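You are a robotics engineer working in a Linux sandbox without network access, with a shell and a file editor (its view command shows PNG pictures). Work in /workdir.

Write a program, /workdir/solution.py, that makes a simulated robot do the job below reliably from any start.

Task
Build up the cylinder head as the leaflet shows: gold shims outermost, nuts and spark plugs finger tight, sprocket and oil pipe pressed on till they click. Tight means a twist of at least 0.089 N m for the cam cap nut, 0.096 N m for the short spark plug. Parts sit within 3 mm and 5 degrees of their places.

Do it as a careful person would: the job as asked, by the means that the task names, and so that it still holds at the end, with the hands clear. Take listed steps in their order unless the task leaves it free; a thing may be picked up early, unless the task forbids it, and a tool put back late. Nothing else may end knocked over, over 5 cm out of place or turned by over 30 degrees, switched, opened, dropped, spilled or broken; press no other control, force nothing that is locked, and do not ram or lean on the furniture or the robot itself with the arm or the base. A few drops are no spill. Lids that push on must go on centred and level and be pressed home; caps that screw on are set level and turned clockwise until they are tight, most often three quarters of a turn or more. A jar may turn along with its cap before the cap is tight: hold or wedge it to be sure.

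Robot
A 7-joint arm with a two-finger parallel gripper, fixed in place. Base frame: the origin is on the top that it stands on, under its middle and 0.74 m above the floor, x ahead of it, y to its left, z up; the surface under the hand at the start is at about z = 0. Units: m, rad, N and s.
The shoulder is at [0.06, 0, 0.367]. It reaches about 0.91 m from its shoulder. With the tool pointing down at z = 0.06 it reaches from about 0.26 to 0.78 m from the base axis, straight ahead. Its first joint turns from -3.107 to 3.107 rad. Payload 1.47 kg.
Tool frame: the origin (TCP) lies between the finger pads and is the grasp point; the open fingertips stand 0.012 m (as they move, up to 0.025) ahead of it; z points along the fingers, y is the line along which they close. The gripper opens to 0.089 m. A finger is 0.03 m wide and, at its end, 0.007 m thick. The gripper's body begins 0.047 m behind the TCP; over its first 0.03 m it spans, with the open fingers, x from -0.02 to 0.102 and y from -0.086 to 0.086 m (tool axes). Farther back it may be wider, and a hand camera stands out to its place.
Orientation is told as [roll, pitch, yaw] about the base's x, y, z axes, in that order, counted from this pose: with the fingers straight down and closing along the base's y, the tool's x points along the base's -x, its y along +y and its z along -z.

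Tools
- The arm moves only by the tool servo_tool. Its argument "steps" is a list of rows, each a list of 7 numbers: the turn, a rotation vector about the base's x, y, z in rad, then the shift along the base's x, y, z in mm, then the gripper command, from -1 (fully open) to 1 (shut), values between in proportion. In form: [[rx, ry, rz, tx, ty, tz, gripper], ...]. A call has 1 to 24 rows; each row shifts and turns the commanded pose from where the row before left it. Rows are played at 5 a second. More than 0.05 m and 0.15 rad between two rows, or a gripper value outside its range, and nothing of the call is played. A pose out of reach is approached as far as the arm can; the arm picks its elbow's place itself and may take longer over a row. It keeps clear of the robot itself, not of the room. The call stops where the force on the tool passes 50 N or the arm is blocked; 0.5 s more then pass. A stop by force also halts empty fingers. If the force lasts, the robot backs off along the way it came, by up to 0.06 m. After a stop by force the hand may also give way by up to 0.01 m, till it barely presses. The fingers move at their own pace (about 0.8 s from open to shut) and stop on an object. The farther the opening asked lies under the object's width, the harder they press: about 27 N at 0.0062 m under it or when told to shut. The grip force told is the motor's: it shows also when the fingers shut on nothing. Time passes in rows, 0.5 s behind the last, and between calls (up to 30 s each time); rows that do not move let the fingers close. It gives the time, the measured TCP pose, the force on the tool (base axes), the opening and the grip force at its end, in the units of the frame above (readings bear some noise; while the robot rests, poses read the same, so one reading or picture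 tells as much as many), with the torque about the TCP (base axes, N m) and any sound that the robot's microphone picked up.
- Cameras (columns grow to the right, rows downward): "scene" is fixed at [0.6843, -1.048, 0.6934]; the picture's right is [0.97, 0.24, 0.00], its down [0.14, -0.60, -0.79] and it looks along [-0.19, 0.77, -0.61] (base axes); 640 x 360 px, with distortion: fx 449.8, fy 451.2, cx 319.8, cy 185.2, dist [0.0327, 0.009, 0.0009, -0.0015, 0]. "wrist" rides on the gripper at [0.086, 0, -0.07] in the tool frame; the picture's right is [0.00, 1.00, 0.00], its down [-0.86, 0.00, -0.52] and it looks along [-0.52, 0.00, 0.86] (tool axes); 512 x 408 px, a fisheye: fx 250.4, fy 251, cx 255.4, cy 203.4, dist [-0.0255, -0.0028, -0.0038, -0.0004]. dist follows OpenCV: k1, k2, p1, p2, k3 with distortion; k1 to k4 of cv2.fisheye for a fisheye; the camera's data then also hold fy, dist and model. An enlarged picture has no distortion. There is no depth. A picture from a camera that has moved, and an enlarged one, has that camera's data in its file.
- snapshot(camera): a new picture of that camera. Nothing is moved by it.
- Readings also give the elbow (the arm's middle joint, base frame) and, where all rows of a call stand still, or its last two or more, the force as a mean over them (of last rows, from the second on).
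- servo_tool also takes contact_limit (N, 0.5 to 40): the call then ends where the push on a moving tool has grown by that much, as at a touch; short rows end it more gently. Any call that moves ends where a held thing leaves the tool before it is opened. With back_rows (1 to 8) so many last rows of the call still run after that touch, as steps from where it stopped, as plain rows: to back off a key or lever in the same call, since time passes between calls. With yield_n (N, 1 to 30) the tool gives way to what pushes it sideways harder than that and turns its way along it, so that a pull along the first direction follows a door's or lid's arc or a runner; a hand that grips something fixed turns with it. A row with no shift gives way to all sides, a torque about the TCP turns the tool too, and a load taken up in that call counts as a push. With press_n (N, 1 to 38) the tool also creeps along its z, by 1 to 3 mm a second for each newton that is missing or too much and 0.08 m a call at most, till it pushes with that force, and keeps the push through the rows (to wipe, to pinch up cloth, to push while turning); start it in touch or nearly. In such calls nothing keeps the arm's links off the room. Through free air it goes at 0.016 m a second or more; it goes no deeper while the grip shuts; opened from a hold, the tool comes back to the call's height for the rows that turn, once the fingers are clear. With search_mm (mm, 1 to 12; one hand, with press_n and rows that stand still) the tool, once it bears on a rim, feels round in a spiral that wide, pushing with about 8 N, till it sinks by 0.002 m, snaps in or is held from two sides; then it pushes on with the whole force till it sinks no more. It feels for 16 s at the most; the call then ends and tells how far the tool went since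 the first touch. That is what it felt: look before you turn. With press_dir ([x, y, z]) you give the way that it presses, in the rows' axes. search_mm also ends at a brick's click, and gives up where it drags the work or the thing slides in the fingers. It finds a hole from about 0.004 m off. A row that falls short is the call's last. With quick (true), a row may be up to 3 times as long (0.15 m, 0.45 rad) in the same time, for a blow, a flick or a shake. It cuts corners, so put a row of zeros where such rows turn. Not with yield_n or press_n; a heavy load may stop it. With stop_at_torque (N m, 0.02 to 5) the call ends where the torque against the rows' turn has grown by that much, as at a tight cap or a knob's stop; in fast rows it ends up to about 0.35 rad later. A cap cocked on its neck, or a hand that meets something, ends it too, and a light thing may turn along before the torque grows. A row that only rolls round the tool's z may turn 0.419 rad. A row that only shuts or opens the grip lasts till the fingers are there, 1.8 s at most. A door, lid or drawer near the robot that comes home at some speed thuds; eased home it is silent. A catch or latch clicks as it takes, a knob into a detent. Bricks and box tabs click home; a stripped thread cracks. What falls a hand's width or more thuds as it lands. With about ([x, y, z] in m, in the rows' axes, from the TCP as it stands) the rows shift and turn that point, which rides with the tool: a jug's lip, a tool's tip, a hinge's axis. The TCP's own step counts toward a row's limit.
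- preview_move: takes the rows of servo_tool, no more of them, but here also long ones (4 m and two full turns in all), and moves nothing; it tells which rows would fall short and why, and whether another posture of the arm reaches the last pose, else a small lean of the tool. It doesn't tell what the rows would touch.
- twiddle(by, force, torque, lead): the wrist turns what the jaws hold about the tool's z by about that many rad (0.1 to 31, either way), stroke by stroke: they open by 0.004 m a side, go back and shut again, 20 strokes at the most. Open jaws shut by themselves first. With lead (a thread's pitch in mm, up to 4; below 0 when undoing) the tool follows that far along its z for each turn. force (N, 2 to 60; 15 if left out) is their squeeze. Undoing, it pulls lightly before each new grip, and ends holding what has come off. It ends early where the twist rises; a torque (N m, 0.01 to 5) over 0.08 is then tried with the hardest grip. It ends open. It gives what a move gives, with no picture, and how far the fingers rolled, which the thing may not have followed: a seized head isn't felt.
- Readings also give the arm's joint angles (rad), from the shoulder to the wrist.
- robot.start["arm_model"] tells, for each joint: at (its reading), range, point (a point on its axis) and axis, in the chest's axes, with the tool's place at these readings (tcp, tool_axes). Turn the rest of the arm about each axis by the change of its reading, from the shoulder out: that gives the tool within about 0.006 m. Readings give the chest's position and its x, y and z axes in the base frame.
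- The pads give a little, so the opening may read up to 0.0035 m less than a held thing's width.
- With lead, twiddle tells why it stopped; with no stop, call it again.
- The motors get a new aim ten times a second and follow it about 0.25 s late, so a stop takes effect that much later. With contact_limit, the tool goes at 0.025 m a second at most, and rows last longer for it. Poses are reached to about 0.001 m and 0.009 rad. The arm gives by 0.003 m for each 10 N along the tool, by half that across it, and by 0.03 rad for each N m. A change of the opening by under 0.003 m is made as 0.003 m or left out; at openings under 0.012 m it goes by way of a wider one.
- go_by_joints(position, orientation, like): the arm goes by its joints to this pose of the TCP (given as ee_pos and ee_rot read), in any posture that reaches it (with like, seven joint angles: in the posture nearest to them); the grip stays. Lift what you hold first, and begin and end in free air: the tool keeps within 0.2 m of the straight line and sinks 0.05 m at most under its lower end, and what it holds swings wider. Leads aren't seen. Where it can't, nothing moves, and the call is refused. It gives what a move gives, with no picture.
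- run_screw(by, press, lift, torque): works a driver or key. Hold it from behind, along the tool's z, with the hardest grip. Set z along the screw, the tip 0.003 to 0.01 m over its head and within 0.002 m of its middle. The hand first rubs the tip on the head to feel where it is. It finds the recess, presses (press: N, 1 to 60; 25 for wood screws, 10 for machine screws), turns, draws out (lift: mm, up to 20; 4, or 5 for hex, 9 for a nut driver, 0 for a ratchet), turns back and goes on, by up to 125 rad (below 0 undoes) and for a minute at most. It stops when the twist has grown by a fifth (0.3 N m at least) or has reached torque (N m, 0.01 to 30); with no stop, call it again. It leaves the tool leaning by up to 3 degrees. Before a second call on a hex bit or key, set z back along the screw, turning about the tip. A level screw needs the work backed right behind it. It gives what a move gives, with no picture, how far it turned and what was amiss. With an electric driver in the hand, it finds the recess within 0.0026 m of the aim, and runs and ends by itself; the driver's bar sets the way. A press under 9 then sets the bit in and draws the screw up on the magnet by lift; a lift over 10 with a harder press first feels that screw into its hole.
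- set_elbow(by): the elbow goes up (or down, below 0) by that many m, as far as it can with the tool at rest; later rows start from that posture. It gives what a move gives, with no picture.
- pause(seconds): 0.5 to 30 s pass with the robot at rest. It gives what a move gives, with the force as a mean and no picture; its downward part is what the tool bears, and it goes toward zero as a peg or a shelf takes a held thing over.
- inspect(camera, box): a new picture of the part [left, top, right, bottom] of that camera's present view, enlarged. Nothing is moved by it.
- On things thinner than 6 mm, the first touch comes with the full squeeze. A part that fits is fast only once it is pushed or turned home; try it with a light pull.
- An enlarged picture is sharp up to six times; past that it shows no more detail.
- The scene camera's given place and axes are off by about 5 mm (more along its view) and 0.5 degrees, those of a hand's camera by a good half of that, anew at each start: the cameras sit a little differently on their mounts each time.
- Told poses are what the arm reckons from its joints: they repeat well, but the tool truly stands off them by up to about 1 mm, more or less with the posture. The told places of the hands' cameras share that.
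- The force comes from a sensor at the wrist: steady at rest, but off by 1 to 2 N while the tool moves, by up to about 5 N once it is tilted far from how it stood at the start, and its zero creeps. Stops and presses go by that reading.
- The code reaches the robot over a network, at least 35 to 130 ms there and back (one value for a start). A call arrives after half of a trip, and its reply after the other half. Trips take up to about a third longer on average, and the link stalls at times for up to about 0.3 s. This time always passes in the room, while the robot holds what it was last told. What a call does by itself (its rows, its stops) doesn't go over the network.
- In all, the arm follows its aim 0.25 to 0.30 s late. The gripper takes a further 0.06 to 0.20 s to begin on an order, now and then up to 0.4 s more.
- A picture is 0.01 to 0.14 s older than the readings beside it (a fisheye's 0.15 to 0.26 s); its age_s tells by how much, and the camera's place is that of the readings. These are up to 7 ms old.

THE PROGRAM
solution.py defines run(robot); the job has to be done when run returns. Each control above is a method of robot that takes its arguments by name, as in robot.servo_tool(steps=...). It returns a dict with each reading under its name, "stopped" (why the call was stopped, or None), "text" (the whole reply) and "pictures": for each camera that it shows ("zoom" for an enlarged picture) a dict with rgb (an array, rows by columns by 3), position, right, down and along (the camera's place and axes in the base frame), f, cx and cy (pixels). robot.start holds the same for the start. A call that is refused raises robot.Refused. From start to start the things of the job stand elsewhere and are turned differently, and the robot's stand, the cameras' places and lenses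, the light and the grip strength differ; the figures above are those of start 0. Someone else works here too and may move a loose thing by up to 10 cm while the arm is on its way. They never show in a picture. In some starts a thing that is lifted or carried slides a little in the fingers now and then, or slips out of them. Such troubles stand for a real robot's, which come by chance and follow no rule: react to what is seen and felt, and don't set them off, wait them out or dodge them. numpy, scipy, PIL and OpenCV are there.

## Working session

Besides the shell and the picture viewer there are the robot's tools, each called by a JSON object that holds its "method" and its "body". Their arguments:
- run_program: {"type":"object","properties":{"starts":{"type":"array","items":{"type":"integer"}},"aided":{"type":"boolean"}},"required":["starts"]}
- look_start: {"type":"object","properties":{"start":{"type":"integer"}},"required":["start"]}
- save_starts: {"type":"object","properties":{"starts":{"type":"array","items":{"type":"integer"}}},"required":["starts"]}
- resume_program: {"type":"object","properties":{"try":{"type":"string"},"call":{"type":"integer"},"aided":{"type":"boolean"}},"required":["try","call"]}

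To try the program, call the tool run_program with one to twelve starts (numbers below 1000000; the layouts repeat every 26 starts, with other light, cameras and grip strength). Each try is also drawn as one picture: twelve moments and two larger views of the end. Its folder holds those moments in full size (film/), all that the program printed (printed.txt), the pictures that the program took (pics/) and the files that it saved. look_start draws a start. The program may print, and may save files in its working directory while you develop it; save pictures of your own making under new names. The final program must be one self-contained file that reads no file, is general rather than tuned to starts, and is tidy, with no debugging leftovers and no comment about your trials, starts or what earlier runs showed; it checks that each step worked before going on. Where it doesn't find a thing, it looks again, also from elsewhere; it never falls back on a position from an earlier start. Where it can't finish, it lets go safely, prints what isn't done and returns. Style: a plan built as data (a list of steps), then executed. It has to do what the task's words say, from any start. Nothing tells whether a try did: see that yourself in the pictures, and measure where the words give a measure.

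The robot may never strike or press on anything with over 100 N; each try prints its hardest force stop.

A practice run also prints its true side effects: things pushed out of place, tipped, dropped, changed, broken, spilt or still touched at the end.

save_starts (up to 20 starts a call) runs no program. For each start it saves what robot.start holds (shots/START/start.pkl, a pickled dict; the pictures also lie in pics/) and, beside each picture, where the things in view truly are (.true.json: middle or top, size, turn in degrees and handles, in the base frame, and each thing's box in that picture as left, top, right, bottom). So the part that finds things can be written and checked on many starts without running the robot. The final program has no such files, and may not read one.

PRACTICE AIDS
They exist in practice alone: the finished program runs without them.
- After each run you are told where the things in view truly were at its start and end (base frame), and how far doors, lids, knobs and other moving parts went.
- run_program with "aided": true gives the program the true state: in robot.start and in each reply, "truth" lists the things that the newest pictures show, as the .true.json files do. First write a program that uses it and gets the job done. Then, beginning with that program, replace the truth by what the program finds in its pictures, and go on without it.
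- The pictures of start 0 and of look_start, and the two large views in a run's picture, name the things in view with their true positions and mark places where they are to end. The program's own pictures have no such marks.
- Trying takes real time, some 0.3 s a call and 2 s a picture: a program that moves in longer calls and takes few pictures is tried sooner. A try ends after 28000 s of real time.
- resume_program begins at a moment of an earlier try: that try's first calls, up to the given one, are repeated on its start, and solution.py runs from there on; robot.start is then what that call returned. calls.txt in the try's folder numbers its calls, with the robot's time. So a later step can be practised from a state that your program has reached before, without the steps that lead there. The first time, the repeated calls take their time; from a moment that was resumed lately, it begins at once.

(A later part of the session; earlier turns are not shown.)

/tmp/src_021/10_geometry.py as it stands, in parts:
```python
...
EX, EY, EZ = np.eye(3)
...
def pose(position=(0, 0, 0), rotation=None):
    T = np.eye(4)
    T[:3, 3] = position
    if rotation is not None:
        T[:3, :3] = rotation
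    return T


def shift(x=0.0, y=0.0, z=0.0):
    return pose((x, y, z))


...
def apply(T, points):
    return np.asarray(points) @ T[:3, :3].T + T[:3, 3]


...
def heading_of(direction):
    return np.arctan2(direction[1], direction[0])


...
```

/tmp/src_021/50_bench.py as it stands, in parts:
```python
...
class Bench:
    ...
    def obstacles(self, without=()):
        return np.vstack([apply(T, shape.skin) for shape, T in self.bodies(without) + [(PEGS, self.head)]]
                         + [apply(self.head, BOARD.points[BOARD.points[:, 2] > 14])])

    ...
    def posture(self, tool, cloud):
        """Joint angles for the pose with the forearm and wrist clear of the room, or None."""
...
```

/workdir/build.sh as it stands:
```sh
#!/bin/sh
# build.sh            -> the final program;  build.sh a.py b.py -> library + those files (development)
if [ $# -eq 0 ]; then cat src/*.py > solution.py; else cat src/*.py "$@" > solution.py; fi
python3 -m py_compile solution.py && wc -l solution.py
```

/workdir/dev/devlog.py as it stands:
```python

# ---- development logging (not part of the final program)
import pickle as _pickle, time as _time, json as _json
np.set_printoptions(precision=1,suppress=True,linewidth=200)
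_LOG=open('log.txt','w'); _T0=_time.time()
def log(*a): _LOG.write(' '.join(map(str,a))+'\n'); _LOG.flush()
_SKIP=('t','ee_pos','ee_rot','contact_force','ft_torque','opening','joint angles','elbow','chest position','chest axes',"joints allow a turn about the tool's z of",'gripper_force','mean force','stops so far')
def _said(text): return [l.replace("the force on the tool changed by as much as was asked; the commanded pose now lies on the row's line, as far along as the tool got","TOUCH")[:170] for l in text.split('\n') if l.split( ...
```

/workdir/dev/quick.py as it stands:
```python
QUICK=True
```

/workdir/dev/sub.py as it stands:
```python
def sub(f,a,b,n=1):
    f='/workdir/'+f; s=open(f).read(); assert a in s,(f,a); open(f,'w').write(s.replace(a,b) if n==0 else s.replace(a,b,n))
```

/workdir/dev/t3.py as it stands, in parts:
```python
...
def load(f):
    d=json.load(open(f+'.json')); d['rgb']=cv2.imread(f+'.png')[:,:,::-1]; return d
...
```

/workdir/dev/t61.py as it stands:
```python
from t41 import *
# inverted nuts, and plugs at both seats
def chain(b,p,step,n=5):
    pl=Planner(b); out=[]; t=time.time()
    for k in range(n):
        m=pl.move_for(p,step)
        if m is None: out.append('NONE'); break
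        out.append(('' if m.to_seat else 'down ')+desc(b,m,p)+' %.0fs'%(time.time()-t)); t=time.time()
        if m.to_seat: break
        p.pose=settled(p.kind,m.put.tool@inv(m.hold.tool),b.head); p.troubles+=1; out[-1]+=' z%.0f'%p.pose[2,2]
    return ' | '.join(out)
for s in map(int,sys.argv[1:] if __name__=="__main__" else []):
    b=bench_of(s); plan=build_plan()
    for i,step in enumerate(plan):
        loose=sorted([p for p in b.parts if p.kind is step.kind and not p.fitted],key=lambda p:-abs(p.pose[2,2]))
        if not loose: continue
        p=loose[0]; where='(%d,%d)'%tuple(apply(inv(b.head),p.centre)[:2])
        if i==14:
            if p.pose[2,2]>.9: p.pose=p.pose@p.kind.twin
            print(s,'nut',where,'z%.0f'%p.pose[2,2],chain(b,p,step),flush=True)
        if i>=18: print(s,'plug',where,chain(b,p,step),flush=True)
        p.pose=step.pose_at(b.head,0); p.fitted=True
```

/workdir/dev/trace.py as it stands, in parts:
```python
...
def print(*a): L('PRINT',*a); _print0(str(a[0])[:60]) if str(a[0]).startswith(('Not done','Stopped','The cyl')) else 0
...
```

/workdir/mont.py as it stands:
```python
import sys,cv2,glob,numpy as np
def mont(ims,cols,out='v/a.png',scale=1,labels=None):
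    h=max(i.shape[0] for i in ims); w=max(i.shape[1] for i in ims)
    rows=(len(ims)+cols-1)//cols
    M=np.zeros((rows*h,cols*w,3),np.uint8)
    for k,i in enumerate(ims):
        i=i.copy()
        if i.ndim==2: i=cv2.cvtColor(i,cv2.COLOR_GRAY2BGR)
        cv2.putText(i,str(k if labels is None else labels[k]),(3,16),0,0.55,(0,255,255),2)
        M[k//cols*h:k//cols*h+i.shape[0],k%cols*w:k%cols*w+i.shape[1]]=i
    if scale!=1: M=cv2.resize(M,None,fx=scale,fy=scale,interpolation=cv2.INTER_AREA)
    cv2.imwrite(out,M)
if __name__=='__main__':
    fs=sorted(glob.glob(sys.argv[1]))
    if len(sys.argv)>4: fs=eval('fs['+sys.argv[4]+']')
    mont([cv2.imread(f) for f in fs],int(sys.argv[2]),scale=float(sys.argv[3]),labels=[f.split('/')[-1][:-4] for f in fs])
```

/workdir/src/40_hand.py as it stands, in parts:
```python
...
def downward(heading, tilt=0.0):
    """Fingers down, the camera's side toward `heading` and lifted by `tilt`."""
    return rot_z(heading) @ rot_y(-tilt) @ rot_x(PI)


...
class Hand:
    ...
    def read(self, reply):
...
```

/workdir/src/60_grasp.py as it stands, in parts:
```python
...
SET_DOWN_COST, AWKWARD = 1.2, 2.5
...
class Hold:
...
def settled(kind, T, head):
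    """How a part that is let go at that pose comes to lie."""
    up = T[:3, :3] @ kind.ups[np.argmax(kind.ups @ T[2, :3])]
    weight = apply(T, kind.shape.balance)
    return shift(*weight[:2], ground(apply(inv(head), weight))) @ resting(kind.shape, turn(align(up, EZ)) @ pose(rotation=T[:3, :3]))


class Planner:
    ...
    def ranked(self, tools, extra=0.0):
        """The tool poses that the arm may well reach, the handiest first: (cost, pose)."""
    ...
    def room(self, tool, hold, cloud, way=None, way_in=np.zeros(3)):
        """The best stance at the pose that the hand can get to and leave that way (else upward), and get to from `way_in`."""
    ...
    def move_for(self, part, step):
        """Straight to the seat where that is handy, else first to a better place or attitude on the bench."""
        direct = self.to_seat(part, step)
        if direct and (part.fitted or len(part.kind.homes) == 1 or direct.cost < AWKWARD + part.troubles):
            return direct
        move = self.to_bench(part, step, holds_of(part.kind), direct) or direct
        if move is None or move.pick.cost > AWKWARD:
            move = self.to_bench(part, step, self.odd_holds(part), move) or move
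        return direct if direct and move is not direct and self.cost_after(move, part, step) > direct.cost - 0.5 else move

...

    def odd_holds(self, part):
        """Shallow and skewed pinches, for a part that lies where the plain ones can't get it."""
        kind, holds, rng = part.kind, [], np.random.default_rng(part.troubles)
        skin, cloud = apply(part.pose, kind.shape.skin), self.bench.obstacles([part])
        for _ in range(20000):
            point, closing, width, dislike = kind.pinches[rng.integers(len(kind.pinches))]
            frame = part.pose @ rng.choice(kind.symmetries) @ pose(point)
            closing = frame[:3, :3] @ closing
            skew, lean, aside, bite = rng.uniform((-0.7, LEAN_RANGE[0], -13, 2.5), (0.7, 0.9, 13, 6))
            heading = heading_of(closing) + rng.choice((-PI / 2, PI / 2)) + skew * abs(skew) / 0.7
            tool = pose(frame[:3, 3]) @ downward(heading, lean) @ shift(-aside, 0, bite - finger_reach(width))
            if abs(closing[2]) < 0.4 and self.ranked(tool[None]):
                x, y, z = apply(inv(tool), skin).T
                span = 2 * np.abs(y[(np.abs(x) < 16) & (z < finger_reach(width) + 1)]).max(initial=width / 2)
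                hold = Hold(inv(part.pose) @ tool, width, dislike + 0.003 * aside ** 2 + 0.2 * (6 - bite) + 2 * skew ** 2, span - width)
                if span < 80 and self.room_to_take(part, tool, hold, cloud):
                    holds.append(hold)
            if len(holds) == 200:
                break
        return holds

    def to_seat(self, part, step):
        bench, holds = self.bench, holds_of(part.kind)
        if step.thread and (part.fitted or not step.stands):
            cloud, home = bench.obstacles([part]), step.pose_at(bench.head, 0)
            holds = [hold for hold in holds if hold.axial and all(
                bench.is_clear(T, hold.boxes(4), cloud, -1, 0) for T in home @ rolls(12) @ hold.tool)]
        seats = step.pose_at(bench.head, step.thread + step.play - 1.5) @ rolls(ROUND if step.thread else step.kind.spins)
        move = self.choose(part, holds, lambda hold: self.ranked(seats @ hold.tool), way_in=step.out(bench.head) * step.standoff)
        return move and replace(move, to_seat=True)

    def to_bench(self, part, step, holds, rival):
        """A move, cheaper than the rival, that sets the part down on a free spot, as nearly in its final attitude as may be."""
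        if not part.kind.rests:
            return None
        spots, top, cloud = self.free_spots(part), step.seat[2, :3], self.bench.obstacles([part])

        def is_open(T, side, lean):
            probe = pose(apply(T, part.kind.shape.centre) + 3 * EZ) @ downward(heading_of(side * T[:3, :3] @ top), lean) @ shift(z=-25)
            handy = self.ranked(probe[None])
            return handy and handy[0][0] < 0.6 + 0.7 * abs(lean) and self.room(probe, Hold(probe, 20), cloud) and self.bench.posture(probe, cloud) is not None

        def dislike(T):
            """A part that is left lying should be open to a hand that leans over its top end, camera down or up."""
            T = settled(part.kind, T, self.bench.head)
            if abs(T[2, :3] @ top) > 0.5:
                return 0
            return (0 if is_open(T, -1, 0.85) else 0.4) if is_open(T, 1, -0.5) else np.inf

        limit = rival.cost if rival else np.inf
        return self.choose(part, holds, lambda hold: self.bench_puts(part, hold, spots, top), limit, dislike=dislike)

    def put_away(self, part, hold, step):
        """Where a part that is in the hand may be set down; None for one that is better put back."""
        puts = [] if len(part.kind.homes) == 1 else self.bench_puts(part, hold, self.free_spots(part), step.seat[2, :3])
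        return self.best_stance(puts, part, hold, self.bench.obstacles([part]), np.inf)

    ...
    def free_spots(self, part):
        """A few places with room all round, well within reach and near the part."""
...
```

```bash
cd /workdir/dev; cat > p5.py <<'E'
from sub import sub
import re
f='/workdir/src/60_grasp.py'; s=open(f).read()
a=s.index('        return direct if direct and move is not direct'); b=s.index('    def odd_holds')
s=s[:a]+'        return move\n\n'+s[b:]
a=s.index('        def is_open(T'); b=s.index('        limit = rival.cost')
s=s[:a]+'''        def dislike(T):
            T = settled(part.kind, T, self.bench.head)
            key = tuple(np.r_[apply(T, part.kind.shape.balance) / 5, 6 * T[:3, :3] @ top].round())
            if key not in known:
                known[key] = 0 if abs(T[2, :3] @ top) > 0.5 else self.cost_of_lying(part, T, step, cloud)
            return known[key]

'''+s[b:]
s=s.replace('''        spots, top, cloud = self.free_spots(part), step.seat[2, :3], self.bench.obstacles([part])
''','''        spots, top, cloud, known = self.free_spots(part), step.seat[2, :3], self.bench.obstacles([part]), {}
''')
s=s.replace('''    def put_away(self''','''    def cost_of_lying(self, part, T, step, cloud):
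        """How hard it is to go on with a part that is left lying at that pose: it must be stood up, or go straight to its seat."""
        top = step.seat[2, :3]
        if (part.kind.ups @ top).max() < 0.5:
            before, part.pose = part.pose, T
            onward, part.pose = self.to_seat(part, step, AWKWARD), before
            return max(0, onward.cost - 1.2) if onward else AWKWARD
        probe = pose(apply(T, part.kind.shape.centre) + 3 * EZ) @ downward(heading_of(T[:3, :3] @ top), -0.5) @ shift(z=-25)
        handy = self.ranked(probe[None])
        is_open = handy and handy[0][0] < 0.8 and self.room(probe, Hold(probe, 30), cloud)
        return 0 if is_open and self.bench.posture(probe, cloud) is not None else np.inf

    def put_away(self''')
s=s.replace('def to_seat(self, part, step):','def to_seat(self, part, step, limit=np.inf):')
s=s.replace('lambda hold: self.ranked(seats @ hold.tool), way_in','lambda hold: self.ranked(seats @ hold.tool), limit, way_in')
open(f,'w').write(s)
E
python3 p5.py; export OMP_NUM_THREADS=1 OPENBLAS_NUM_THREADS=1; (timeout 570 python3 t61.py 0 4 6 9 > /tmp/a.txt 2>&1 &) ; timeout 570 python3 t61.py 1 7 12 13 > /tmp/b.txt 2>&1; sleep 5; cat /tmp/a.txt /tmp/b.txt
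```

```text
0 nut (-38,98) z-1 down c16.4 w15 -10/0>-10/0 4s z-1 | down c10.0 w15 -10/0>52/0 3s z0 | down c3.9 w15 0/0>61/0 3s z1 | c0.0 w13 0/0>0/0 0s
0 plug (342,-10) c1.5 w12 -31/0>59/0 1s
0 plug (199,139) down c1.5 w12 0/0>0/0 45s z0 | c1.5 w12 -30/0>59/0 0s
4 nut (-257,32) z-1 down c9.8 w15 -9/0>59/0 3s z-0 | down c3.9 w15 0/0>61/0 2s z1 | c0.1 w13 0/0>0/0 0s
4 plug (164,93) down c1.5 w12 2/0>0/0 55s z0 | c1.5 w12 -30/0>59/0 0s
4 plug (260,-115) down c6.0 w13 27/0>17/0 36s z-0 | c1.8 w12 60/0>-29/0 0s
6 plug (286,-107) down c3.6 w13 4/0>0/0 138s z0 | c1.5 w12 -30/0>59/0 0s
6 plug (-27,-144) down c2.9 w12 0/-14>0/0 47s z0 | c1.5 w12 -30/0>59/0 0s
9 nut (-190,-112) z-1 down c9.7 w15 50/0>-12/0 2s z0 | down c4.3 w15 0/0>61/0 3s z1 | c0.1 w13 0/0>0/0 0s
9 plug (262,144) down c1.6 w12 10/-1>9/0 53s z-0 | c1.4 w12 60/0>-29/0 0s
9 plug (366,-76) down c4.0 w12 39/0>29/0 29s z0 | c1.4 w12 60/0>-29/0 0s
1 nut (-351,58) z-0 down c8.7 w15 20/0>19/0 4s z-0 | down c4.1 w15 0/0>61/0 2s z1 | c0.0 w13 0/0>0/0 0s
1 plug (305,-142) down c2.9 w74 0/-4>0/0 477s z0 | c1.5 w12 -30/0>59/0 0s
1 plug (189,-125) c1.5 w12 -29/0>59/0 0s
7 nut (-351,92) z-0 down c8.7 w15 19/0>20/0 2s z0 | down c3.9 w15 0/0>61/0 2s z1 | c0.1 w13 0/0>0/0 0s
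7 plug (193,-13) c2.2 w10 -27/0>59/0 0s
7 plug (151,-69) c2.5 w10 -29/0>59/0 1s
12 nut (-323,44) z-1 down c9.8 w15 50/0>-12/0 3s z-0 | down c4.0 w15 0/0>61/0 2s z1 | c0.1 w13 0/0>0/0 0s
```

```bash
cd /workdir/dev; cat > p6.py <<'E'
from sub import sub
sub('src/60_grasp.py','''self.to_seat(part, step, AWKWARD), before
            return max(0, onward.cost - 1.2) if onward else AWKWARD''','''self.to_seat(part, step, AWKWARD - 0.3), before
            return 0 if onward else AWKWARD''')
sub('src/60_grasp.py','part.kind.shape.balance) / 5, 6 *','part.kind.shape.balance) / 20, 5 *')
E
python3 p6.py; pkill -f t61.py; export OMP_NUM_THREADS=1 OPENBLAS_NUM_THREADS=1; (timeout 570 python3 t61.py 0 4 6 9 > /tmp/a.txt 2>&1 &) ; timeout 570 python3 t61.py 1 7 12 13 > /tmp/b.txt 2>&1; sleep 5; grep -h plug /tmp/a.txt /tmp/b.txt
```

```text
0 plug (342,-10) c1.5 w12 -31/0>59/0 1s
0 plug (199,139) down c1.2 w12 0/0>0/0 7s z0 | c1.5 w12 -30/0>59/0 0s
4 plug (164,93) down c1.2 w12 2/0>0/0 7s z0 | c1.5 w12 -30/0>59/0 0s
4 plug (260,-115) down c5.4 w13 27/0>17/0 13s z-0 | c1.8 w12 60/0>-29/0 0s
6 plug (286,-107) down c3.3 w13 4/0>0/0 7s z0 | c1.5 w12 -30/0>59/0 0s
6 plug (-27,-144) down c2.6 w12 0/-14>0/0 7s z0 | c1.5 w12 -30/0>59/0 0s
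9 plug (262,144) down c1.3 w12 0/-1>0/0 8s z-0 | c2.0 w12 60/-14>-29/0 1s
9 plug (366,-76) down c3.8 w12 39/0>29/0 3s z0 | c2.0 w12 60/-14>-29/0 1s
1 plug (305,-142) down c2.6 w74 0/-4>0/0 15s z0 | c2.1 w10 -30/0>59/0 1s
1 plug (189,-125) c1.5 w12 -29/0>59/0 1s
7 plug (193,-13) c2.2 w10 -27/0>59/0 1s
7 plug (151,-69) c2.5 w10 -29/0>59/0 1s
12 plug (286,120) down c4.2 w74 -3/8>0/0 13s z0 | c1.6 w12 -30/0>59/0 0s
12 plug (276,-115) down c3.2 w74 27/0>-2/0 18s z0 | c2.0 w12 -30/0>59/0 0s
13 plug (136,49) down c3.3 w13 1/14>0/0 9s z0 | c1.5 w12 -30/0>59/0 0s
13 plug (182,-7) down c2.5 w12 41/0>29/0 6s z0 | c2.0 w12 60/15>-29/0 1s
```

```bash
cd /workdir; ./build.sh dev/devlog.py dev/quick.py dev/trace.py; cp -r src /tmp/src_023
```

```text
2127 solution.py
```

{"method": "run_program", "body": {"starts": [27,32,14,25], "aided": true}}

```text
start 27: the program ran to its end; ended at 1027 s after 693 calls; force stops 0; side effects: none; picture: runs/023_start27/film.png
truly, at the start (base frame, m): bucket tappet middle [0.395, -0.503, 0.027], turned -99.0 degrees; gold valve shim middle [0.485, -0.575, 0.025], turned 90.0 degrees; bucket tappet middle [0.369, -0.332, 0.027], turned 49.0 degrees; blue valve shim middle [0.485, -0.528, 0.025], turned 90.0 degrees; bucket tappet middle [0.299, -0.379, 0.027], turned -2.0 degrees; blue valve shim middle [0.485, -0.434, 0.025], turned 90.0 degrees; bucket tappet middle [0.583, -0.269, 0.027], turned 125.0 degrees; gold valve shim middle [0.485, -0.481, 0.025], turned 90.0 degrees; twin camshaft middle [0.327, -0.251, 0.075], turned -79.0 degrees; cam bearing cap middle [0.44, -0.428, 0.025], turned -4.0 degrees; cam bearing cap middle [0.313, -0.45, 0.025], turned 8.0 degrees; thrust spacer middle [0.455, -0.045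, 0.035], turned -180.0 degrees; cam cap nut middle [0.399, -0.621, 0.007], turned -153.0 degrees; cam cap nut middle [0.438, -0.604, 0.022], turned -146.0 degrees; cam cap nut middle [0.365, -0.402, 0.022], turned 87.0 degrees; cam cap nut middle [0.593, -0.151, 0.007], turned 89.0 degrees
truly, at the end (base frame, m): bucket tappet middle [0.459, -0.19, 0.075], turned -132.0 degrees; bucket tappet middle [0.458, -0.29, 0.075], turned 27.0 degrees; bucket tappet middle [0.458, -0.346, 0.075], turned 68.0 degrees; twin camshaft middle [0.458, -0.25, 0.103], turned -180.0 degrees; cam bearing cap middle [0.458, -0.218, 0.113], turned 90.0 degrees; cam bearing cap middle [0.458, -0.319, 0.113], turned -90.0 degrees; thrust spacer middle [0.459, -0.16, 0.102], turned 180.0 degrees; cam cap nut middle [0.435, -0.218, 0.132], turned 114.0 degrees; cam cap nut middle [0.481, -0.318, 0.132], turned 114.0 degrees; cam cap nut middle [0.435, -0.318, 0.132], turned -82.0 degrees; cam cap nut middle [0.481, -0.218, 0.132], turned -126.0 degrees; cam sprocket middle [0.459, -0.147, 0.103], turned -179.0 degrees; copper oil pipe middle [0.423, -0.268, 0.095], turned 89.0 degrees; short spark plug middle [0.522, -0.218, 0.09], turned 173.0 degrees; short spark plug middle [0.522, -0.318, 0.09], turned -156.0 degrees; finned head casting middle [0.478, -0.268, 0.071], turned 90.0 degrees
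The cylinder head is built up.

start 32: the program ran to its end; ended at 1249 s after 817 calls; force stops 0; side effects: none; picture: runs/023_start32/film.png
truly, at the start (base frame, m): bucket tappet middle [0.498, -0.037, 0.013], turned -156.0 degrees; gold valve shim middle [0.385, 0.025, 0.025], turned 90.0 degrees; bucket tappet middle [0.342, 0.117, 0.027], turned -100.0 degrees; blue valve shim middle [0.385, 0.072, 0.025], turned 90.0 degrees; bucket tappet middle [0.502, 0.099, 0.012], turned 74.0 degrees; blue valve shim middle [0.385, 0.166, 0.025], turned 90.0 degrees; bucket tappet middle [0.231, 0.163, 0.027], turned -119.0 degrees; gold valve shim middle [0.385, 0.119, 0.025], turned 90.0 degrees; twin camshaft middle [0.227, 0.349, 0.075], turned -69.0 degrees; cam bearing cap middle [0.224, -0.056, 0.01], turned -95.0 degrees; cam bearing cap middle [0.144, 0.346, 0.01], turned 173.0 degrees; thrust spacer middle [0.355, 0.555, 0.035], turned -180.0 degrees; cam cap nut middle [0.272, 0.069, 0.022], turned 5.0 degrees; cam cap nut middle [0.325, 0.072, 0.022], turned 90.0 degrees; cam cap nut middle [0.495, 0.371, 0.007], turned 88.0 degrees; cam cap nut middle [0.175, 0.043, 0.007], turned -89.0 degrees
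truly, at the end (base frame, m): bucket tappet middle [0.358, 0.408, 0.075], turned 44.0 degrees; bucket tappet middle [0.358, 0.352, 0.075], turned -29.0 degrees; bucket tappet middle [0.358, 0.252, 0.075], turned 165.0 degrees; bucket tappet middle [0.358, 0.308, 0.075], turned -76.0 degrees; twin camshaft middle [0.358, 0.348, 0.103], turned -180.0 degrees; cam bearing cap middle [0.358, 0.28, 0.113], turned 90.0 degrees; cam bearing cap middle [0.358, 0.38, 0.113], turned -90.0 degrees; thrust spacer middle [0.358, 0.439, 0.102], turned -180.0 degrees; cam cap nut middle [0.335, 0.28, 0.132], turned -112.0 degrees; cam cap nut middle [0.381, 0.28, 0.132], turned 9.0 degrees; cam cap nut middle [0.381, 0.38, 0.132], turned 69.0 degrees; cam cap nut middle [0.335, 0.38, 0.132], turned 144.0 degrees; cam sprocket middle [0.358, 0.451, 0.103], turned 0.0 degrees; copper oil pipe middle [0.283, 0.313, 0.024], turned 6.0 degrees; short spark plug middle [0.502, 0.302, 0.01], turned 175.0 degrees; short spark plug middle [0.465, 0.616, 0.025], turned -156.0 degrees
Stopped: no oil pipe was found.
Not done: oil pipe at (0, 35); plug at (-50, -64); plug at (

start 14: the program ran to its end; ended at 1063 s after 606 calls; force stops 0; side effects: none; picture: runs/023_start14/film.png
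truly, at the start (base frame, m): bucket tappet middle [0.311, 0.124, 0.013], turned 90.0 degrees; gold valve shim middle [0.535, 0.025, 0.025], turned 90.0 degrees; bucket tappet middle [0.574, -0.028, 0.012], turned -156.0 degrees; blue valve shim middle [0.535, 0.072, 0.025], turned 90.0 degrees; bucket tappet middle [0.65, 0.285, 0.012], turned 171.0 degrees; blue valve shim middle [0.535, 0.166, 0.025], turned 90.0 degrees; bucket tappet middle [0.347, 0.345, 0.027], turned 10.0 degrees; gold valve shim middle [0.535, 0.119, 0.025], turned 90.0 degrees; twin camshaft middle [0.377, 0.349, 0.075], turned -1.0 degrees; cam bearing cap middle [0.477, 0.173, 0.025], turned -31.0 degrees; cam bearing cap middle [0.393, 0.16, 0.025], turned 135.0 degrees; thrust spacer middle [0.505, 0.555, 0.035], turned -180.0 degrees; cam cap nut middle [0.498, 0.064, 0.022], turned 143.0 degrees; cam cap nut middle [0.47, -0.001, 0.022], turned 96.0 degrees; cam cap nut middle [0.653, 0.181, 0.007], turned -88.0 degrees; cam cap nut middle [0.346, 0.438, 0.022], turned -108.0 degrees
truly, at the end (base frame, m): bucket tappet middle [0.508, 0.408, 0.075], turned -22.0 degrees; bucket tappet middle [0.508, 0.352, 0.075], turned 22.0 degrees; bucket tappet middle [0.508, 0.252, 0.075], turned 98.0 degrees; twin camshaft middle [0.508, 0.348, 0.103], turned 0.0 degrees; cam bearing cap middle [0.508, 0.28, 0.113], turned -90.0 degrees; cam bearing cap middle [0.508, 0.38, 0.113], turned -90.0 degrees; thrust spacer middle [0.508, 0.438, 0.102], turned -180.0 degrees; cam cap nut middle [0.531, 0.38, 0.132], turned 69.0 degrees; cam cap nut middle [0.531, 0.28, 0.132], turned -6.0 degrees; cam cap nut middle [0.485, 0.38, 0.132], turned -111.0 degrees; cam cap nut middle [0.485,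 0.28, 0.132], turned 54.0 degrees; cam sprocket middle [0.508, 0.451, 0.103], turned -179.0 degrees; copper oil pipe middle [0.473, 0.33, 0.095], turned 90.0 degrees; short spark plug middle [0.536, 0.483, 0.025], turned 132.0 degrees; short spark plug middle [0.572, 0.28, 0.09], turned 54.0 degrees; finned head casting middle [0.527, 0.33, 0.071], turned 90.0 degrees
Stopped: there is no way to take the plug.
Not done: plug at (50, -64)

start 25: the program ran to its end; ended at 1822 s after 999 calls; force stops 0; side effects: none; picture: runs/023_start25/film.png
truly, at the start (base frame, m): bucket tappet middle [0.554, 0.293, 0.012], turned 10.0 degrees; gold valve shim middle [0.435, 0.025, 0.025], turned 90.0 degrees; bucket tappet middle [0.518, 0.112, 0.027], turned -24.0 degrees; blue valve shim middle [0.435, 0.072, 0.025], turned 90.0 degrees; bucket tappet middle [0.286, 0.166, 0.027], turned -18.0 degrees; blue valve shim middle [0.435, 0.166, 0.025], turned 90.0 degrees; bucket tappet middle [0.311, 0.285, 0.027], turned 60.0 degrees; gold valve shim middle [0.435, 0.119, 0.025], turned 90.0 degrees; twin camshaft middle [0.277, 0.349, 0.075], turned -180.0 degrees; cam bearing cap middle [0.245, 0.228, 0.025], turned 178.0 degrees; cam bearing cap middle [0.559, 0.213, 0.01], turned 151.0 degrees; thrust spacer middle [0.405, 0.555, 0.035], turned 180.0 degrees; cam cap nut middle [0.32, 0.023, 0.022], turned 136.0 degrees; cam cap nut middle [0.395, -0.026, 0.007], turned -8.0 degrees; cam cap nut middle [0.314, 0.397, 0.022], turned -103.0 degrees; cam cap nut middle [0.219, 0.402, 0.007], turned -8.0 degrees
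truly, at the end (base frame, m): bucket tappet middle [0.408, 0.351, 0.075], turned 99.0 degrees; gold valve shim middle [0.408, 0.252, 0.088], turned -180.0 degrees; bucket tappet middle [0.408, 0.251, 0.075], turned 28.0 degrees; twin camshaft middle [0.408, 0.347, 0.103], turned 0.0 degrees; cam bearing cap middle [0.407, 0.279, 0.113], turned -90.0 degrees; cam bearing cap middle [0.407, 0.379, 0.113], turned -90.0 degrees; thrust spacer middle [0.408, 0.438, 0.102], turned 0.0 degrees; cam cap nut middle [0.431, 0.279, 0.132], turned 54.0 degrees; cam cap nut middle [0.385, 0.279, 0.132], turned -171.0 degrees; cam cap nut middle [0.431, 0.379, 0.132], turned -51.0 degrees; cam cap nut middle [0.385, 0.379, 0.132], turned -171.0 degrees; cam sprocket middle [0.408, 0.45, 0.103], turned -179.0 degrees; copper oil pipe middle [0.429, -0.089, 0.007], turned -106.0 degrees; short spark plug middle [0.552, 0.481, 0.016], turned -94.0 degrees; short spark plug middle [0.409, 0.495, 0.025], turned -80.0 degrees
Stopped: too many tries came to nothing.
Not done: oil pipe at (0, 35); plug at (-50, -64); plug at (
```

```bash
cd /workdir; for s in 32; do echo == $s; awk '/PLAN oil/{f=1} f' runs/023_start$s/log.txt | grep -v "verify\|straighten" | cut -c1-210 | head -40; done; echo == 25;  awk '/PLAN oil/{f=1} f' runs/023_start25/log.txt | grep -v "verify\|straighten" | cut -c1-210 | head -60
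```

```text
== 32
1042.4 PLAN oil pipe at (0, 35) (250.0,99.0,47.1)z1.00 seat c0.1 w12 0/0 o22 > 0/0 o22 at (0.0,35.0,141.0) 1s
1047.8   track True 0.75 len236 moved (-0.6,-1.3,0.0) 
1052.3   grip w12.8 0.46 dhand(-0.3,-0.4,-0.0) (0.8,0.1,-0.3) 
1058.0   seat 0.38/0.53 slid (-2.6,0.0,0.4) dhand(-2.6,0.0,0.4) (0.1,-2.8,-0.0) head 0.72 (0.3,-0.2,0.1) off (-2.7,-1.2,20.6) 
1059.5   seat 0.52/0.56 slid (0.4,0.0,-0.6) dhand(0.0,-0.0,-0.0) (0.0,-0.0,-0.0) head 0.71 (1.2,0.3,0.1) off (-0.6,-0.2,10.9) 
1062.4    said ['stopped in row 4: TOUCH'] at (2.6,35.6,148.5) F (-0.3,0.3,0.4) w12.8
1063.9    said ['stopped in row 5: TOUCH'] at (3.1,35.6,148.1) F (-0.5,0.2,0.3) w12.8
1072.1    said ['the tool went since the first touch: [-0.0018, -0.0014, -0.0134]', 'stopped in row 2: it sank and bears again, or is held from two sides; the commanded pose is now the measured one'] at (2.1,36
1072.1   push True gap -4.4 aside 1.8 F (-1.0,0.5,1.2)
1073.9    said ['stopped in row 5: TOUCH'] at (2.5,36.1,133.9) F (-0.7,-0.2,0.4) w11.9
1083.8   push True gap -17.4 aside 0.8 F (-0.5,-0.0,0.0)
1083.8   click False gap -17.4
1098.7 stock plug(-27,-144,10 z-0.0) plug(287,-106,25 z0.0) shims ['g', 'b', 'g', 'b'] 3s
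1098.7   gauge views 0 best 0.41 head 0.93/0.79/0.91 LOST
1098.7 PRINT oil pipe at (0, 35): it is not on its seat
1108.2 examine oil pipe False (250.0,99.0,47.1)z1.00 moved (0.0,0.0,0.0) ev -55 -80 -79 -92 -91 -92 es -99/0.16 -97/0.11 -82/0.19 -102/0.07 -106/0.06 -106/0.07 
1131.3 stock plug(-27,-144,10 z-0.0) plug(287,-106,25 z0.0) shims ['g', 'b', 'g', 'b'] 15s
1153.6 examine oil pipe False (250.0,99.0,47.1)z1.00 moved (0.0,0.0,0.0) ev -57 -82 -81 -90 -94 -89 es -103/0.16 -95/0.12 -84/0.19 -106/0.06 -102/0.07 -101/0.08 
1183.7 stock plug(-27,-144,10 z-0.0) plug(287,-106,25 z0.0) shims ['g', 'b', 'g', 'b'] 13s
1203.6 examine oil pipe False (250.0,99.0,47.1)z1.00 moved (0.0,0.0,0.0) ev -58 -79 -78 -91 -90 -92 es -108/0.15 -99/0.10 -87/0.18 -103/0.08 -103/0.10 -111/0.06 
1227.0 stock plug(-27,-144,10 z-0.0) plug(287,-106,25 z0.0) shims ['g', 'b', 'g', 'b'] 13s
1246.8 examine oil pipe False (250.0,99.0,47.1)z1.00 moved (0.0,0.0,0.0) ev -58 -84 -78 -91 -93 -90 es -108/0.15 -102/0.10 -76/0.21 -104/0.07 -112/0.07 -104/0.09 
1246.8 PRINT Stopped: no oil pipe was found.
1249.0 PRINT Not done: oil pipe at (0, 35); plug at (-50, -64); plug at (50, -64)
1249.0 END real 1886s
== 25
1001.8 PLAN oil pipe at (0, 35) (250.0,99.0,47.1)z1.00 seat c0.1 w12 0/0 o22 > 0/0 o22 at (-0.0,35.0,141.0) 1s
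1007.3   track False 0.26 len242 moved (-0.8,0.0,0.0) 
1013.3 examine oil pipe False (250.0,99.0,47.1)z1.00 moved (0.0,0.0,0.0) ev 14 -89 -113 -118 -69 -110 es 60/0.54 -81/0.18 -108/0.15 -94/0.16 -86/0.12 -84/0.13 
1020.6 stock plug(151,-143,15 z0.3) plug(165,0,24 z0.0) shims ['g', 'b', 'g', 'b'] 2s
1020.6 PRINT oil pipe at (0, 35): it is not as it was
1029.8 examine oil pipe True (249.8,97.8,47.5)z1.00 moved (1.2,-0.2,0.4) ev 9 -86 -123 -92 -112 -74 es 119/0.68 -82/0.19 -108/0.15 -94/0.14 -91/0.11 -94/0.10 
1029.8 PLAN oil pipe at (0, 35) (249.8,97.8,47.5)z1.00 seat c0.1 w12 0/0 o22 > 0/0 o22 at (-0.0,35.0,141.0) 1s
1032.9   track True 0.75 len240 moved (-1.3,-1.3,0.0) 
1037.3   grip w12.7 0.49 dhand(-0.1,0.2,0.0) (0.4,-0.1,-0.2) 
1041.8   seat 0.48/0.57 slid (-0.5,0.0,0.2) dhand(0.0,0.0,0.0) (0.0,-0.0,-0.0) head 0.66 (-0.6,-0.0,-0.3) off (0.8,-0.0,21.6) 
1043.6   seat 0.44/0.54 slid (-0.3,-0.1,-0.1) dhand(0.0,0.0,0.0) (0.0,-0.0,-0.0) head 0.75 (-0.2,0.2,0.0) off (-0.2,0.4,10.3) 
1046.3    said ['stopped in row 4: TOUCH'] at (0.5,35.3,148.6) F (-0.7,0.4,0.4) w12.7
1047.7    said ['stopped in row 4: TOUCH'] at (0.2,34.8,148.4) F (-0.6,0.3,-0.3) w12.7
1055.5    said ['the tool went since the first touch: [-0.0024, -0.0037, -0.0136]', 'stopped in row 2: it sank and bears again, or is held from two sides; the commanded pose is now the measured one'] at (-3.3,3
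1055.5   push True gap -4.1 aside 3.5 F (-1.2,1.1,1.5)
1057.3    said ['stopped in row 5: TOUCH'] at (-2.7,34.5,133.8) F (-1.1,0.1,0.2) w12.3
1066.9   push False gap -17.5 aside 5.2 F (-0.8,0.4,-0.7)
1066.9   click False gap -17.5
1082.3 stock plug(151,-143,15 z0.3) plug(165,0,24 z0.0) oil (-4,99,21 z0.0) shims ['g', 'b', 'g', 'b'] 2s
1082.3   gauge views 0 best 0.40 head 0.90/0.80/0.94 LOST
1082.3 PRINT oil pipe at (0, 35): it is not on its seat
1091.4 examine oil pipe True (-2.8,98.3,21.4)z-0.00 moved (0.9,1.3,0.0) ev 114 114 -103 -82 -54 -119 es 121/0.63 120/0.63 -79/0.24 -93/0.22 -42/0.31 -109/0.17 
1091.4 PLAN oil pipe at (0, 35) (-2.8,98.3,21.4)z-0.00 DOWN c5.4 w51 0/0 o64 > 0/0 o66 at (-418.6,-19.9,24.3) 151s
1126.2   track True 0.68 len374 moved (0.4,-0.6,-0.0) 
1131.0   grip w56.8 0.63 dhand(0.2,0.3,0.1) (0.2,0.1,-0.3) 
1143.5    said ['stopped in row 6: TOUCH'] at (-417.9,-19.3,23.3) F (-0.9,0.3,0.6) w56.8
1144.5    said ['stopped in row 1: TOUCH'] at (-417.8,-19.3,23.3) F (-0.6,-0.1,0.1) w56.8
1146.6   set down 0.66/0.70/0.69/0.25/0.70/0.70/0.38/0.59
1152.0 examine oil pipe True (-418.9,-22.5,6.6)z-0.00 moved (0.3,0.1,0.2) ev 127 127 -106 -103 -132 115 es 114/0.62 113/0.62 -84/0.24 -105/0.21 -117/0.19 
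1152.0 PLAN oil pipe at (0, 35) (-418.9,-22.5,6.6)z-0.00 DOWN c4.8 w51 0/0 o61 > 0/0 o61 at (-420.2,-25.7,25.4) 83s
1185.0   track True 0.65 len373 moved (-0.3,-0.1,-0.1) 
1189.8   grip w50.0 0.58 dhand(-0.3,0.8,0.0) (-0.1,-0.0,0.1) 
1195.3    said ['stopped in row 6: TOUCH'] at (-418.6,-25.2,24.6) F (-0.9,0.1,0.3) w50.0
1196.3    said ['stopped in row 1: TOUCH'] at (-418.6,-25.0,24.7) F (-1.0,0.2,0.3) w50.0
1198.4   set down 0.65/0.66/0.53/0.23/0.56/0.64/0.36/0.30
1203.8 examine oil pipe True (-418.5,-22.0,6.9)z-0.00 moved (0.1,0.1,0.5) ev 125 112 -128 -97 -132 117 es 112/0.62 111/0.62 -95/0.22 -112/0.19 -116/0.20 
1203.8 PLAN oil pipe at (0, 35) (-418.5,-22.0,6.9)z-0.00 DOWN c4.8 w51 0/0 o61 > 0/0 o61 at (-420.2,-25.7,25.4) 80s
1235.8   track True 0.66 len373 moved (-0.2,0.4,-0.0) 
1240.6   grip w50.0 0.56 dhand(0.4,0.7,0.1) (0.0,0.1,-0.1) 
1246.0    said ['stopped in row 6: TOUCH'] at (-419.4,-24.2,25.4) F (-0.7,0.1,0.0) w50.0
1246.9    said ['stopped in row 1: TOUCH'] at (-419.3,-24.1,25.4) F (-0.3,0.2,0.1) w50.0
1248.9   set down 0.60/0.64/0.46/0.25/0.56/0.58/0.34/0.31
1254.2 examine oil pipe True (-419.0,-21.5,6.5)z-0.00 moved (-0.1,0.3,0.1) ev 135 134 -94 -76 -146 -124 es 122/0.64 122/0.64 -89/0.24 -104/0.21 -100/0.22 -128/0.18 
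1254.2 PLAN oil pipe at (0, 35) (-419.0,-21.5,6.5)z-0.00 DOWN c4.8 w51 0/0 o61 > 0/0 o61 at (-420.2,-25.7,25.4) 85s
1286.2   track True 0.65 len373 moved (-0.6,0.4,-0.0) 
1291.0   grip w50.0 0.58 dhand(0.4,0.8,0.0) (0.0,0.1,0.1) 
1296.6    said ['stopped in row 7: TOUCH'] at (-419.5,-25.4,24.7) F (-0.9,0.3,0.2) w50.0
1297.6    said ['stopped in row 1: TOUCH'] at (-419.6,-25.3,24.8) F (-0.2,0.7,0.6) w50.0
1299.8   set down 0.64/0.66/0.55/0.22/0.67/0.65/0.38/0.31
1307.4 examine oil pipe True (-419.4,-22.7,6.4)z-0.00 moved (0.0,0.2,0.0) ev 131 131 -103 -107 -133 -126 es 122/0.64 123/0.64 -96/0.22 -111/0.20 -123/0.19 -148/0.13 
1307.4 PLAN oil pipe at (0, 35) (-419.4,-22.7,6.4)z-0.00 DOWN c4.8 w51 0/0 o61 > 0/0 o61 at (-420.2,-25.7,25.4) 84s
1339.4   track True 0.65 len373 moved (-0.2,-0.0,-0.0) 
1344.2   grip w50.0 0.61 dhand(0.3,0.8,0.0) (-0.0,0.0,0.1) 
1349.6    said ['stopped in row 7: TOUCH'] at (-419.3,-26.3,24.6) F (-0.7,0.4,0.3) w50.0
1350.7    said ['stopped in row 1: TOUCH'] at (-419.3,-26.1,24.6) F (-0.7,0.8,0.4) w50.0
1352.8   set down 0.63/0.64/0.52/0.24/0.57/0.58/0.39/0.33
1358.1 examine oil pipe True (-418.9,-23.0,6.4)z-0.00 moved (0.3,0.3,-0.0) ev 129 129 -99 -79 -134 -125 es 117/0.63 117/0.63 -86/0.24 -105/0.20 -103/0.22 -159/0.12 
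1358.1 PLAN oil pipe at (0, 35) (-418.9,-23.0,6.4)z-0.00 DOWN c4.8 w51 0/0 o61 > 0/0 o61 at (-420.2,-25.7,25.4) 75s
1390.1   track True 0.67 len374 moved (-0.2,0.5,0.0) 
1394.9   grip w50.0 0.58 dhand(0.1,0.7,0.0) (-0.1,-0.0,-0.1) 
```

```bash
cd /workdir; for s in 27 32 14 25; do echo == $s; grep "PRINT\|END\|False" runs/023_start$s/log.txt | cut -c1-130 | head -24; done
```

```text
== 27
 581.8 PRINT nut at (50, 23): stopped on the way
 591.9 PRINT nut at (50, 23): stopped on the way
 698.1 PRINT spacer at (108, 0): stopped on the way
 931.8   push False gap 15.6 aside 0.7 F (4.1,1.3,5.7)
 939.5   push False gap 15.3 aside 0.7 F (2.8,1.4,5.8)
 947.1   push False gap 15.4 aside 0.9 F (3.2,2.5,6.8)
 947.1 PRINT plug at (50, -64): it does not go in
1026.8 PRINT The cylinder head is built up.
1026.8 END real 1653s
== 32
 884.5 PRINT nut at (50, 23): it does not catch the thread
1083.8   click False gap -17.4
1098.7 PRINT oil pipe at (0, 35): it is not on its seat
1108.2 examine oil pipe False (250.0,99.0,47.1)z1.00 moved (0.0,0.0,0.0) ev -55 -80 -79 -92 -91 -92 es -99/0.16 -97/0.11 -82/0.19 
1153.6 examine oil pipe False (250.0,99.0,47.1)z1.00 moved (0.0,0.0,0.0) ev -57 -82 -81 -90 -94 -89 es -103/0.16 -95/0.12 -84/0.19
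1203.6 examine oil pipe False (250.0,99.0,47.1)z1.00 moved (0.0,0.0,0.0) ev -58 -79 -78 -91 -90 -92 es -108/0.15 -99/0.10 -87/0.18
1246.8 examine oil pipe False (250.0,99.0,47.1)z1.00 moved (0.0,0.0,0.0) ev -58 -84 -78 -91 -93 -90 es -108/0.15 -102/0.10 -76/0.2
1246.8 PRINT Stopped: no oil pipe was found.
1249.0 PRINT Not done: oil pipe at (0, 35); plug at (-50, -64); plug at (50, -64)
1249.0 END real 1886s
== 14
 849.3 PRINT plug at (-50, -64): it slipped out of the fingers
 902.4 PRINT plug at (-50, -64): there is no way to take the plug
 928.8 PRINT plug at (-50, -64): there is no way to take the plug
1018.1 PRINT plug at (50, -64): there is no way to take the plug
1046.0 PRINT Stopped: there is no way to take the plug.
1062.9 PRINT Not done: plug at (50, -64)
1062.9 END real 1644s
== 25
 414.6 PRINT nut at (-50, -23): stopped on the way
 520.9 PRINT nut at (-50, 23): the fingers met something
 614.6 PRINT nut at (50, -23): it does not catch the thread
 752.0 PRINT nut at (50, -23): it does not catch the thread
1007.3   track False 0.26 len242 moved (-0.8,0.0,0.0) 
1013.3 examine oil pipe False (250.0,99.0,47.1)z1.00 moved (0.0,0.0,0.0) ev 14 -89 -113 -118 -69 -110 es 60/0.54 -81/0.18 -108/0.1
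1020.6 PRINT oil pipe at (0, 35): it is not as it was
1066.9   push False gap -17.5 aside 5.2 F (-0.8,0.4,-0.7)
1066.9   click False gap -17.5
1082.3 PRINT oil pipe at (0, 35): it is not on its seat
1653.3 PRINT oil pipe at (0, 35): it slipped out of the fingers
1820.3 PRINT Stopped: too many tries came to nothing.
1821.9 PRINT Not done: oil pipe at (0, 35); plug at (-50, -64); plug at (50, -64)
1821.9 END real 3521s
```

```bash
cd /workdir; python3 - <<'E'
import cv2,glob,re
from mont import mont
ims=[];lab=[]
for run in ('023_start32','023_start25','023_start27'):
    fs=sorted(glob.glob(f'runs/{run}/ov/*'))
    import pickle
    st=[]
    with open(f'runs/{run}/state.pkl','rb') as f:
        while f.peek(1): st.append(pickle.load(f))
    ns=[d['n'] for d in st if d['held'] is not None and d['parts'][d['held']][0]=='oil pipe'][:3]
    print(run,ns)
    for n in ns:
        ims.append(cv2.imread(glob.glob(f'runs/{run}/ov/%03d*'%n)[0])); lab.append(run[-2:])
mont(ims,3,scale=0.85,labels=['']*9)
E
```

```text
023_start32 [199, 200, 201]
023_start25 [205, 206, 207]
023_start27 [156, 157, 158]
```

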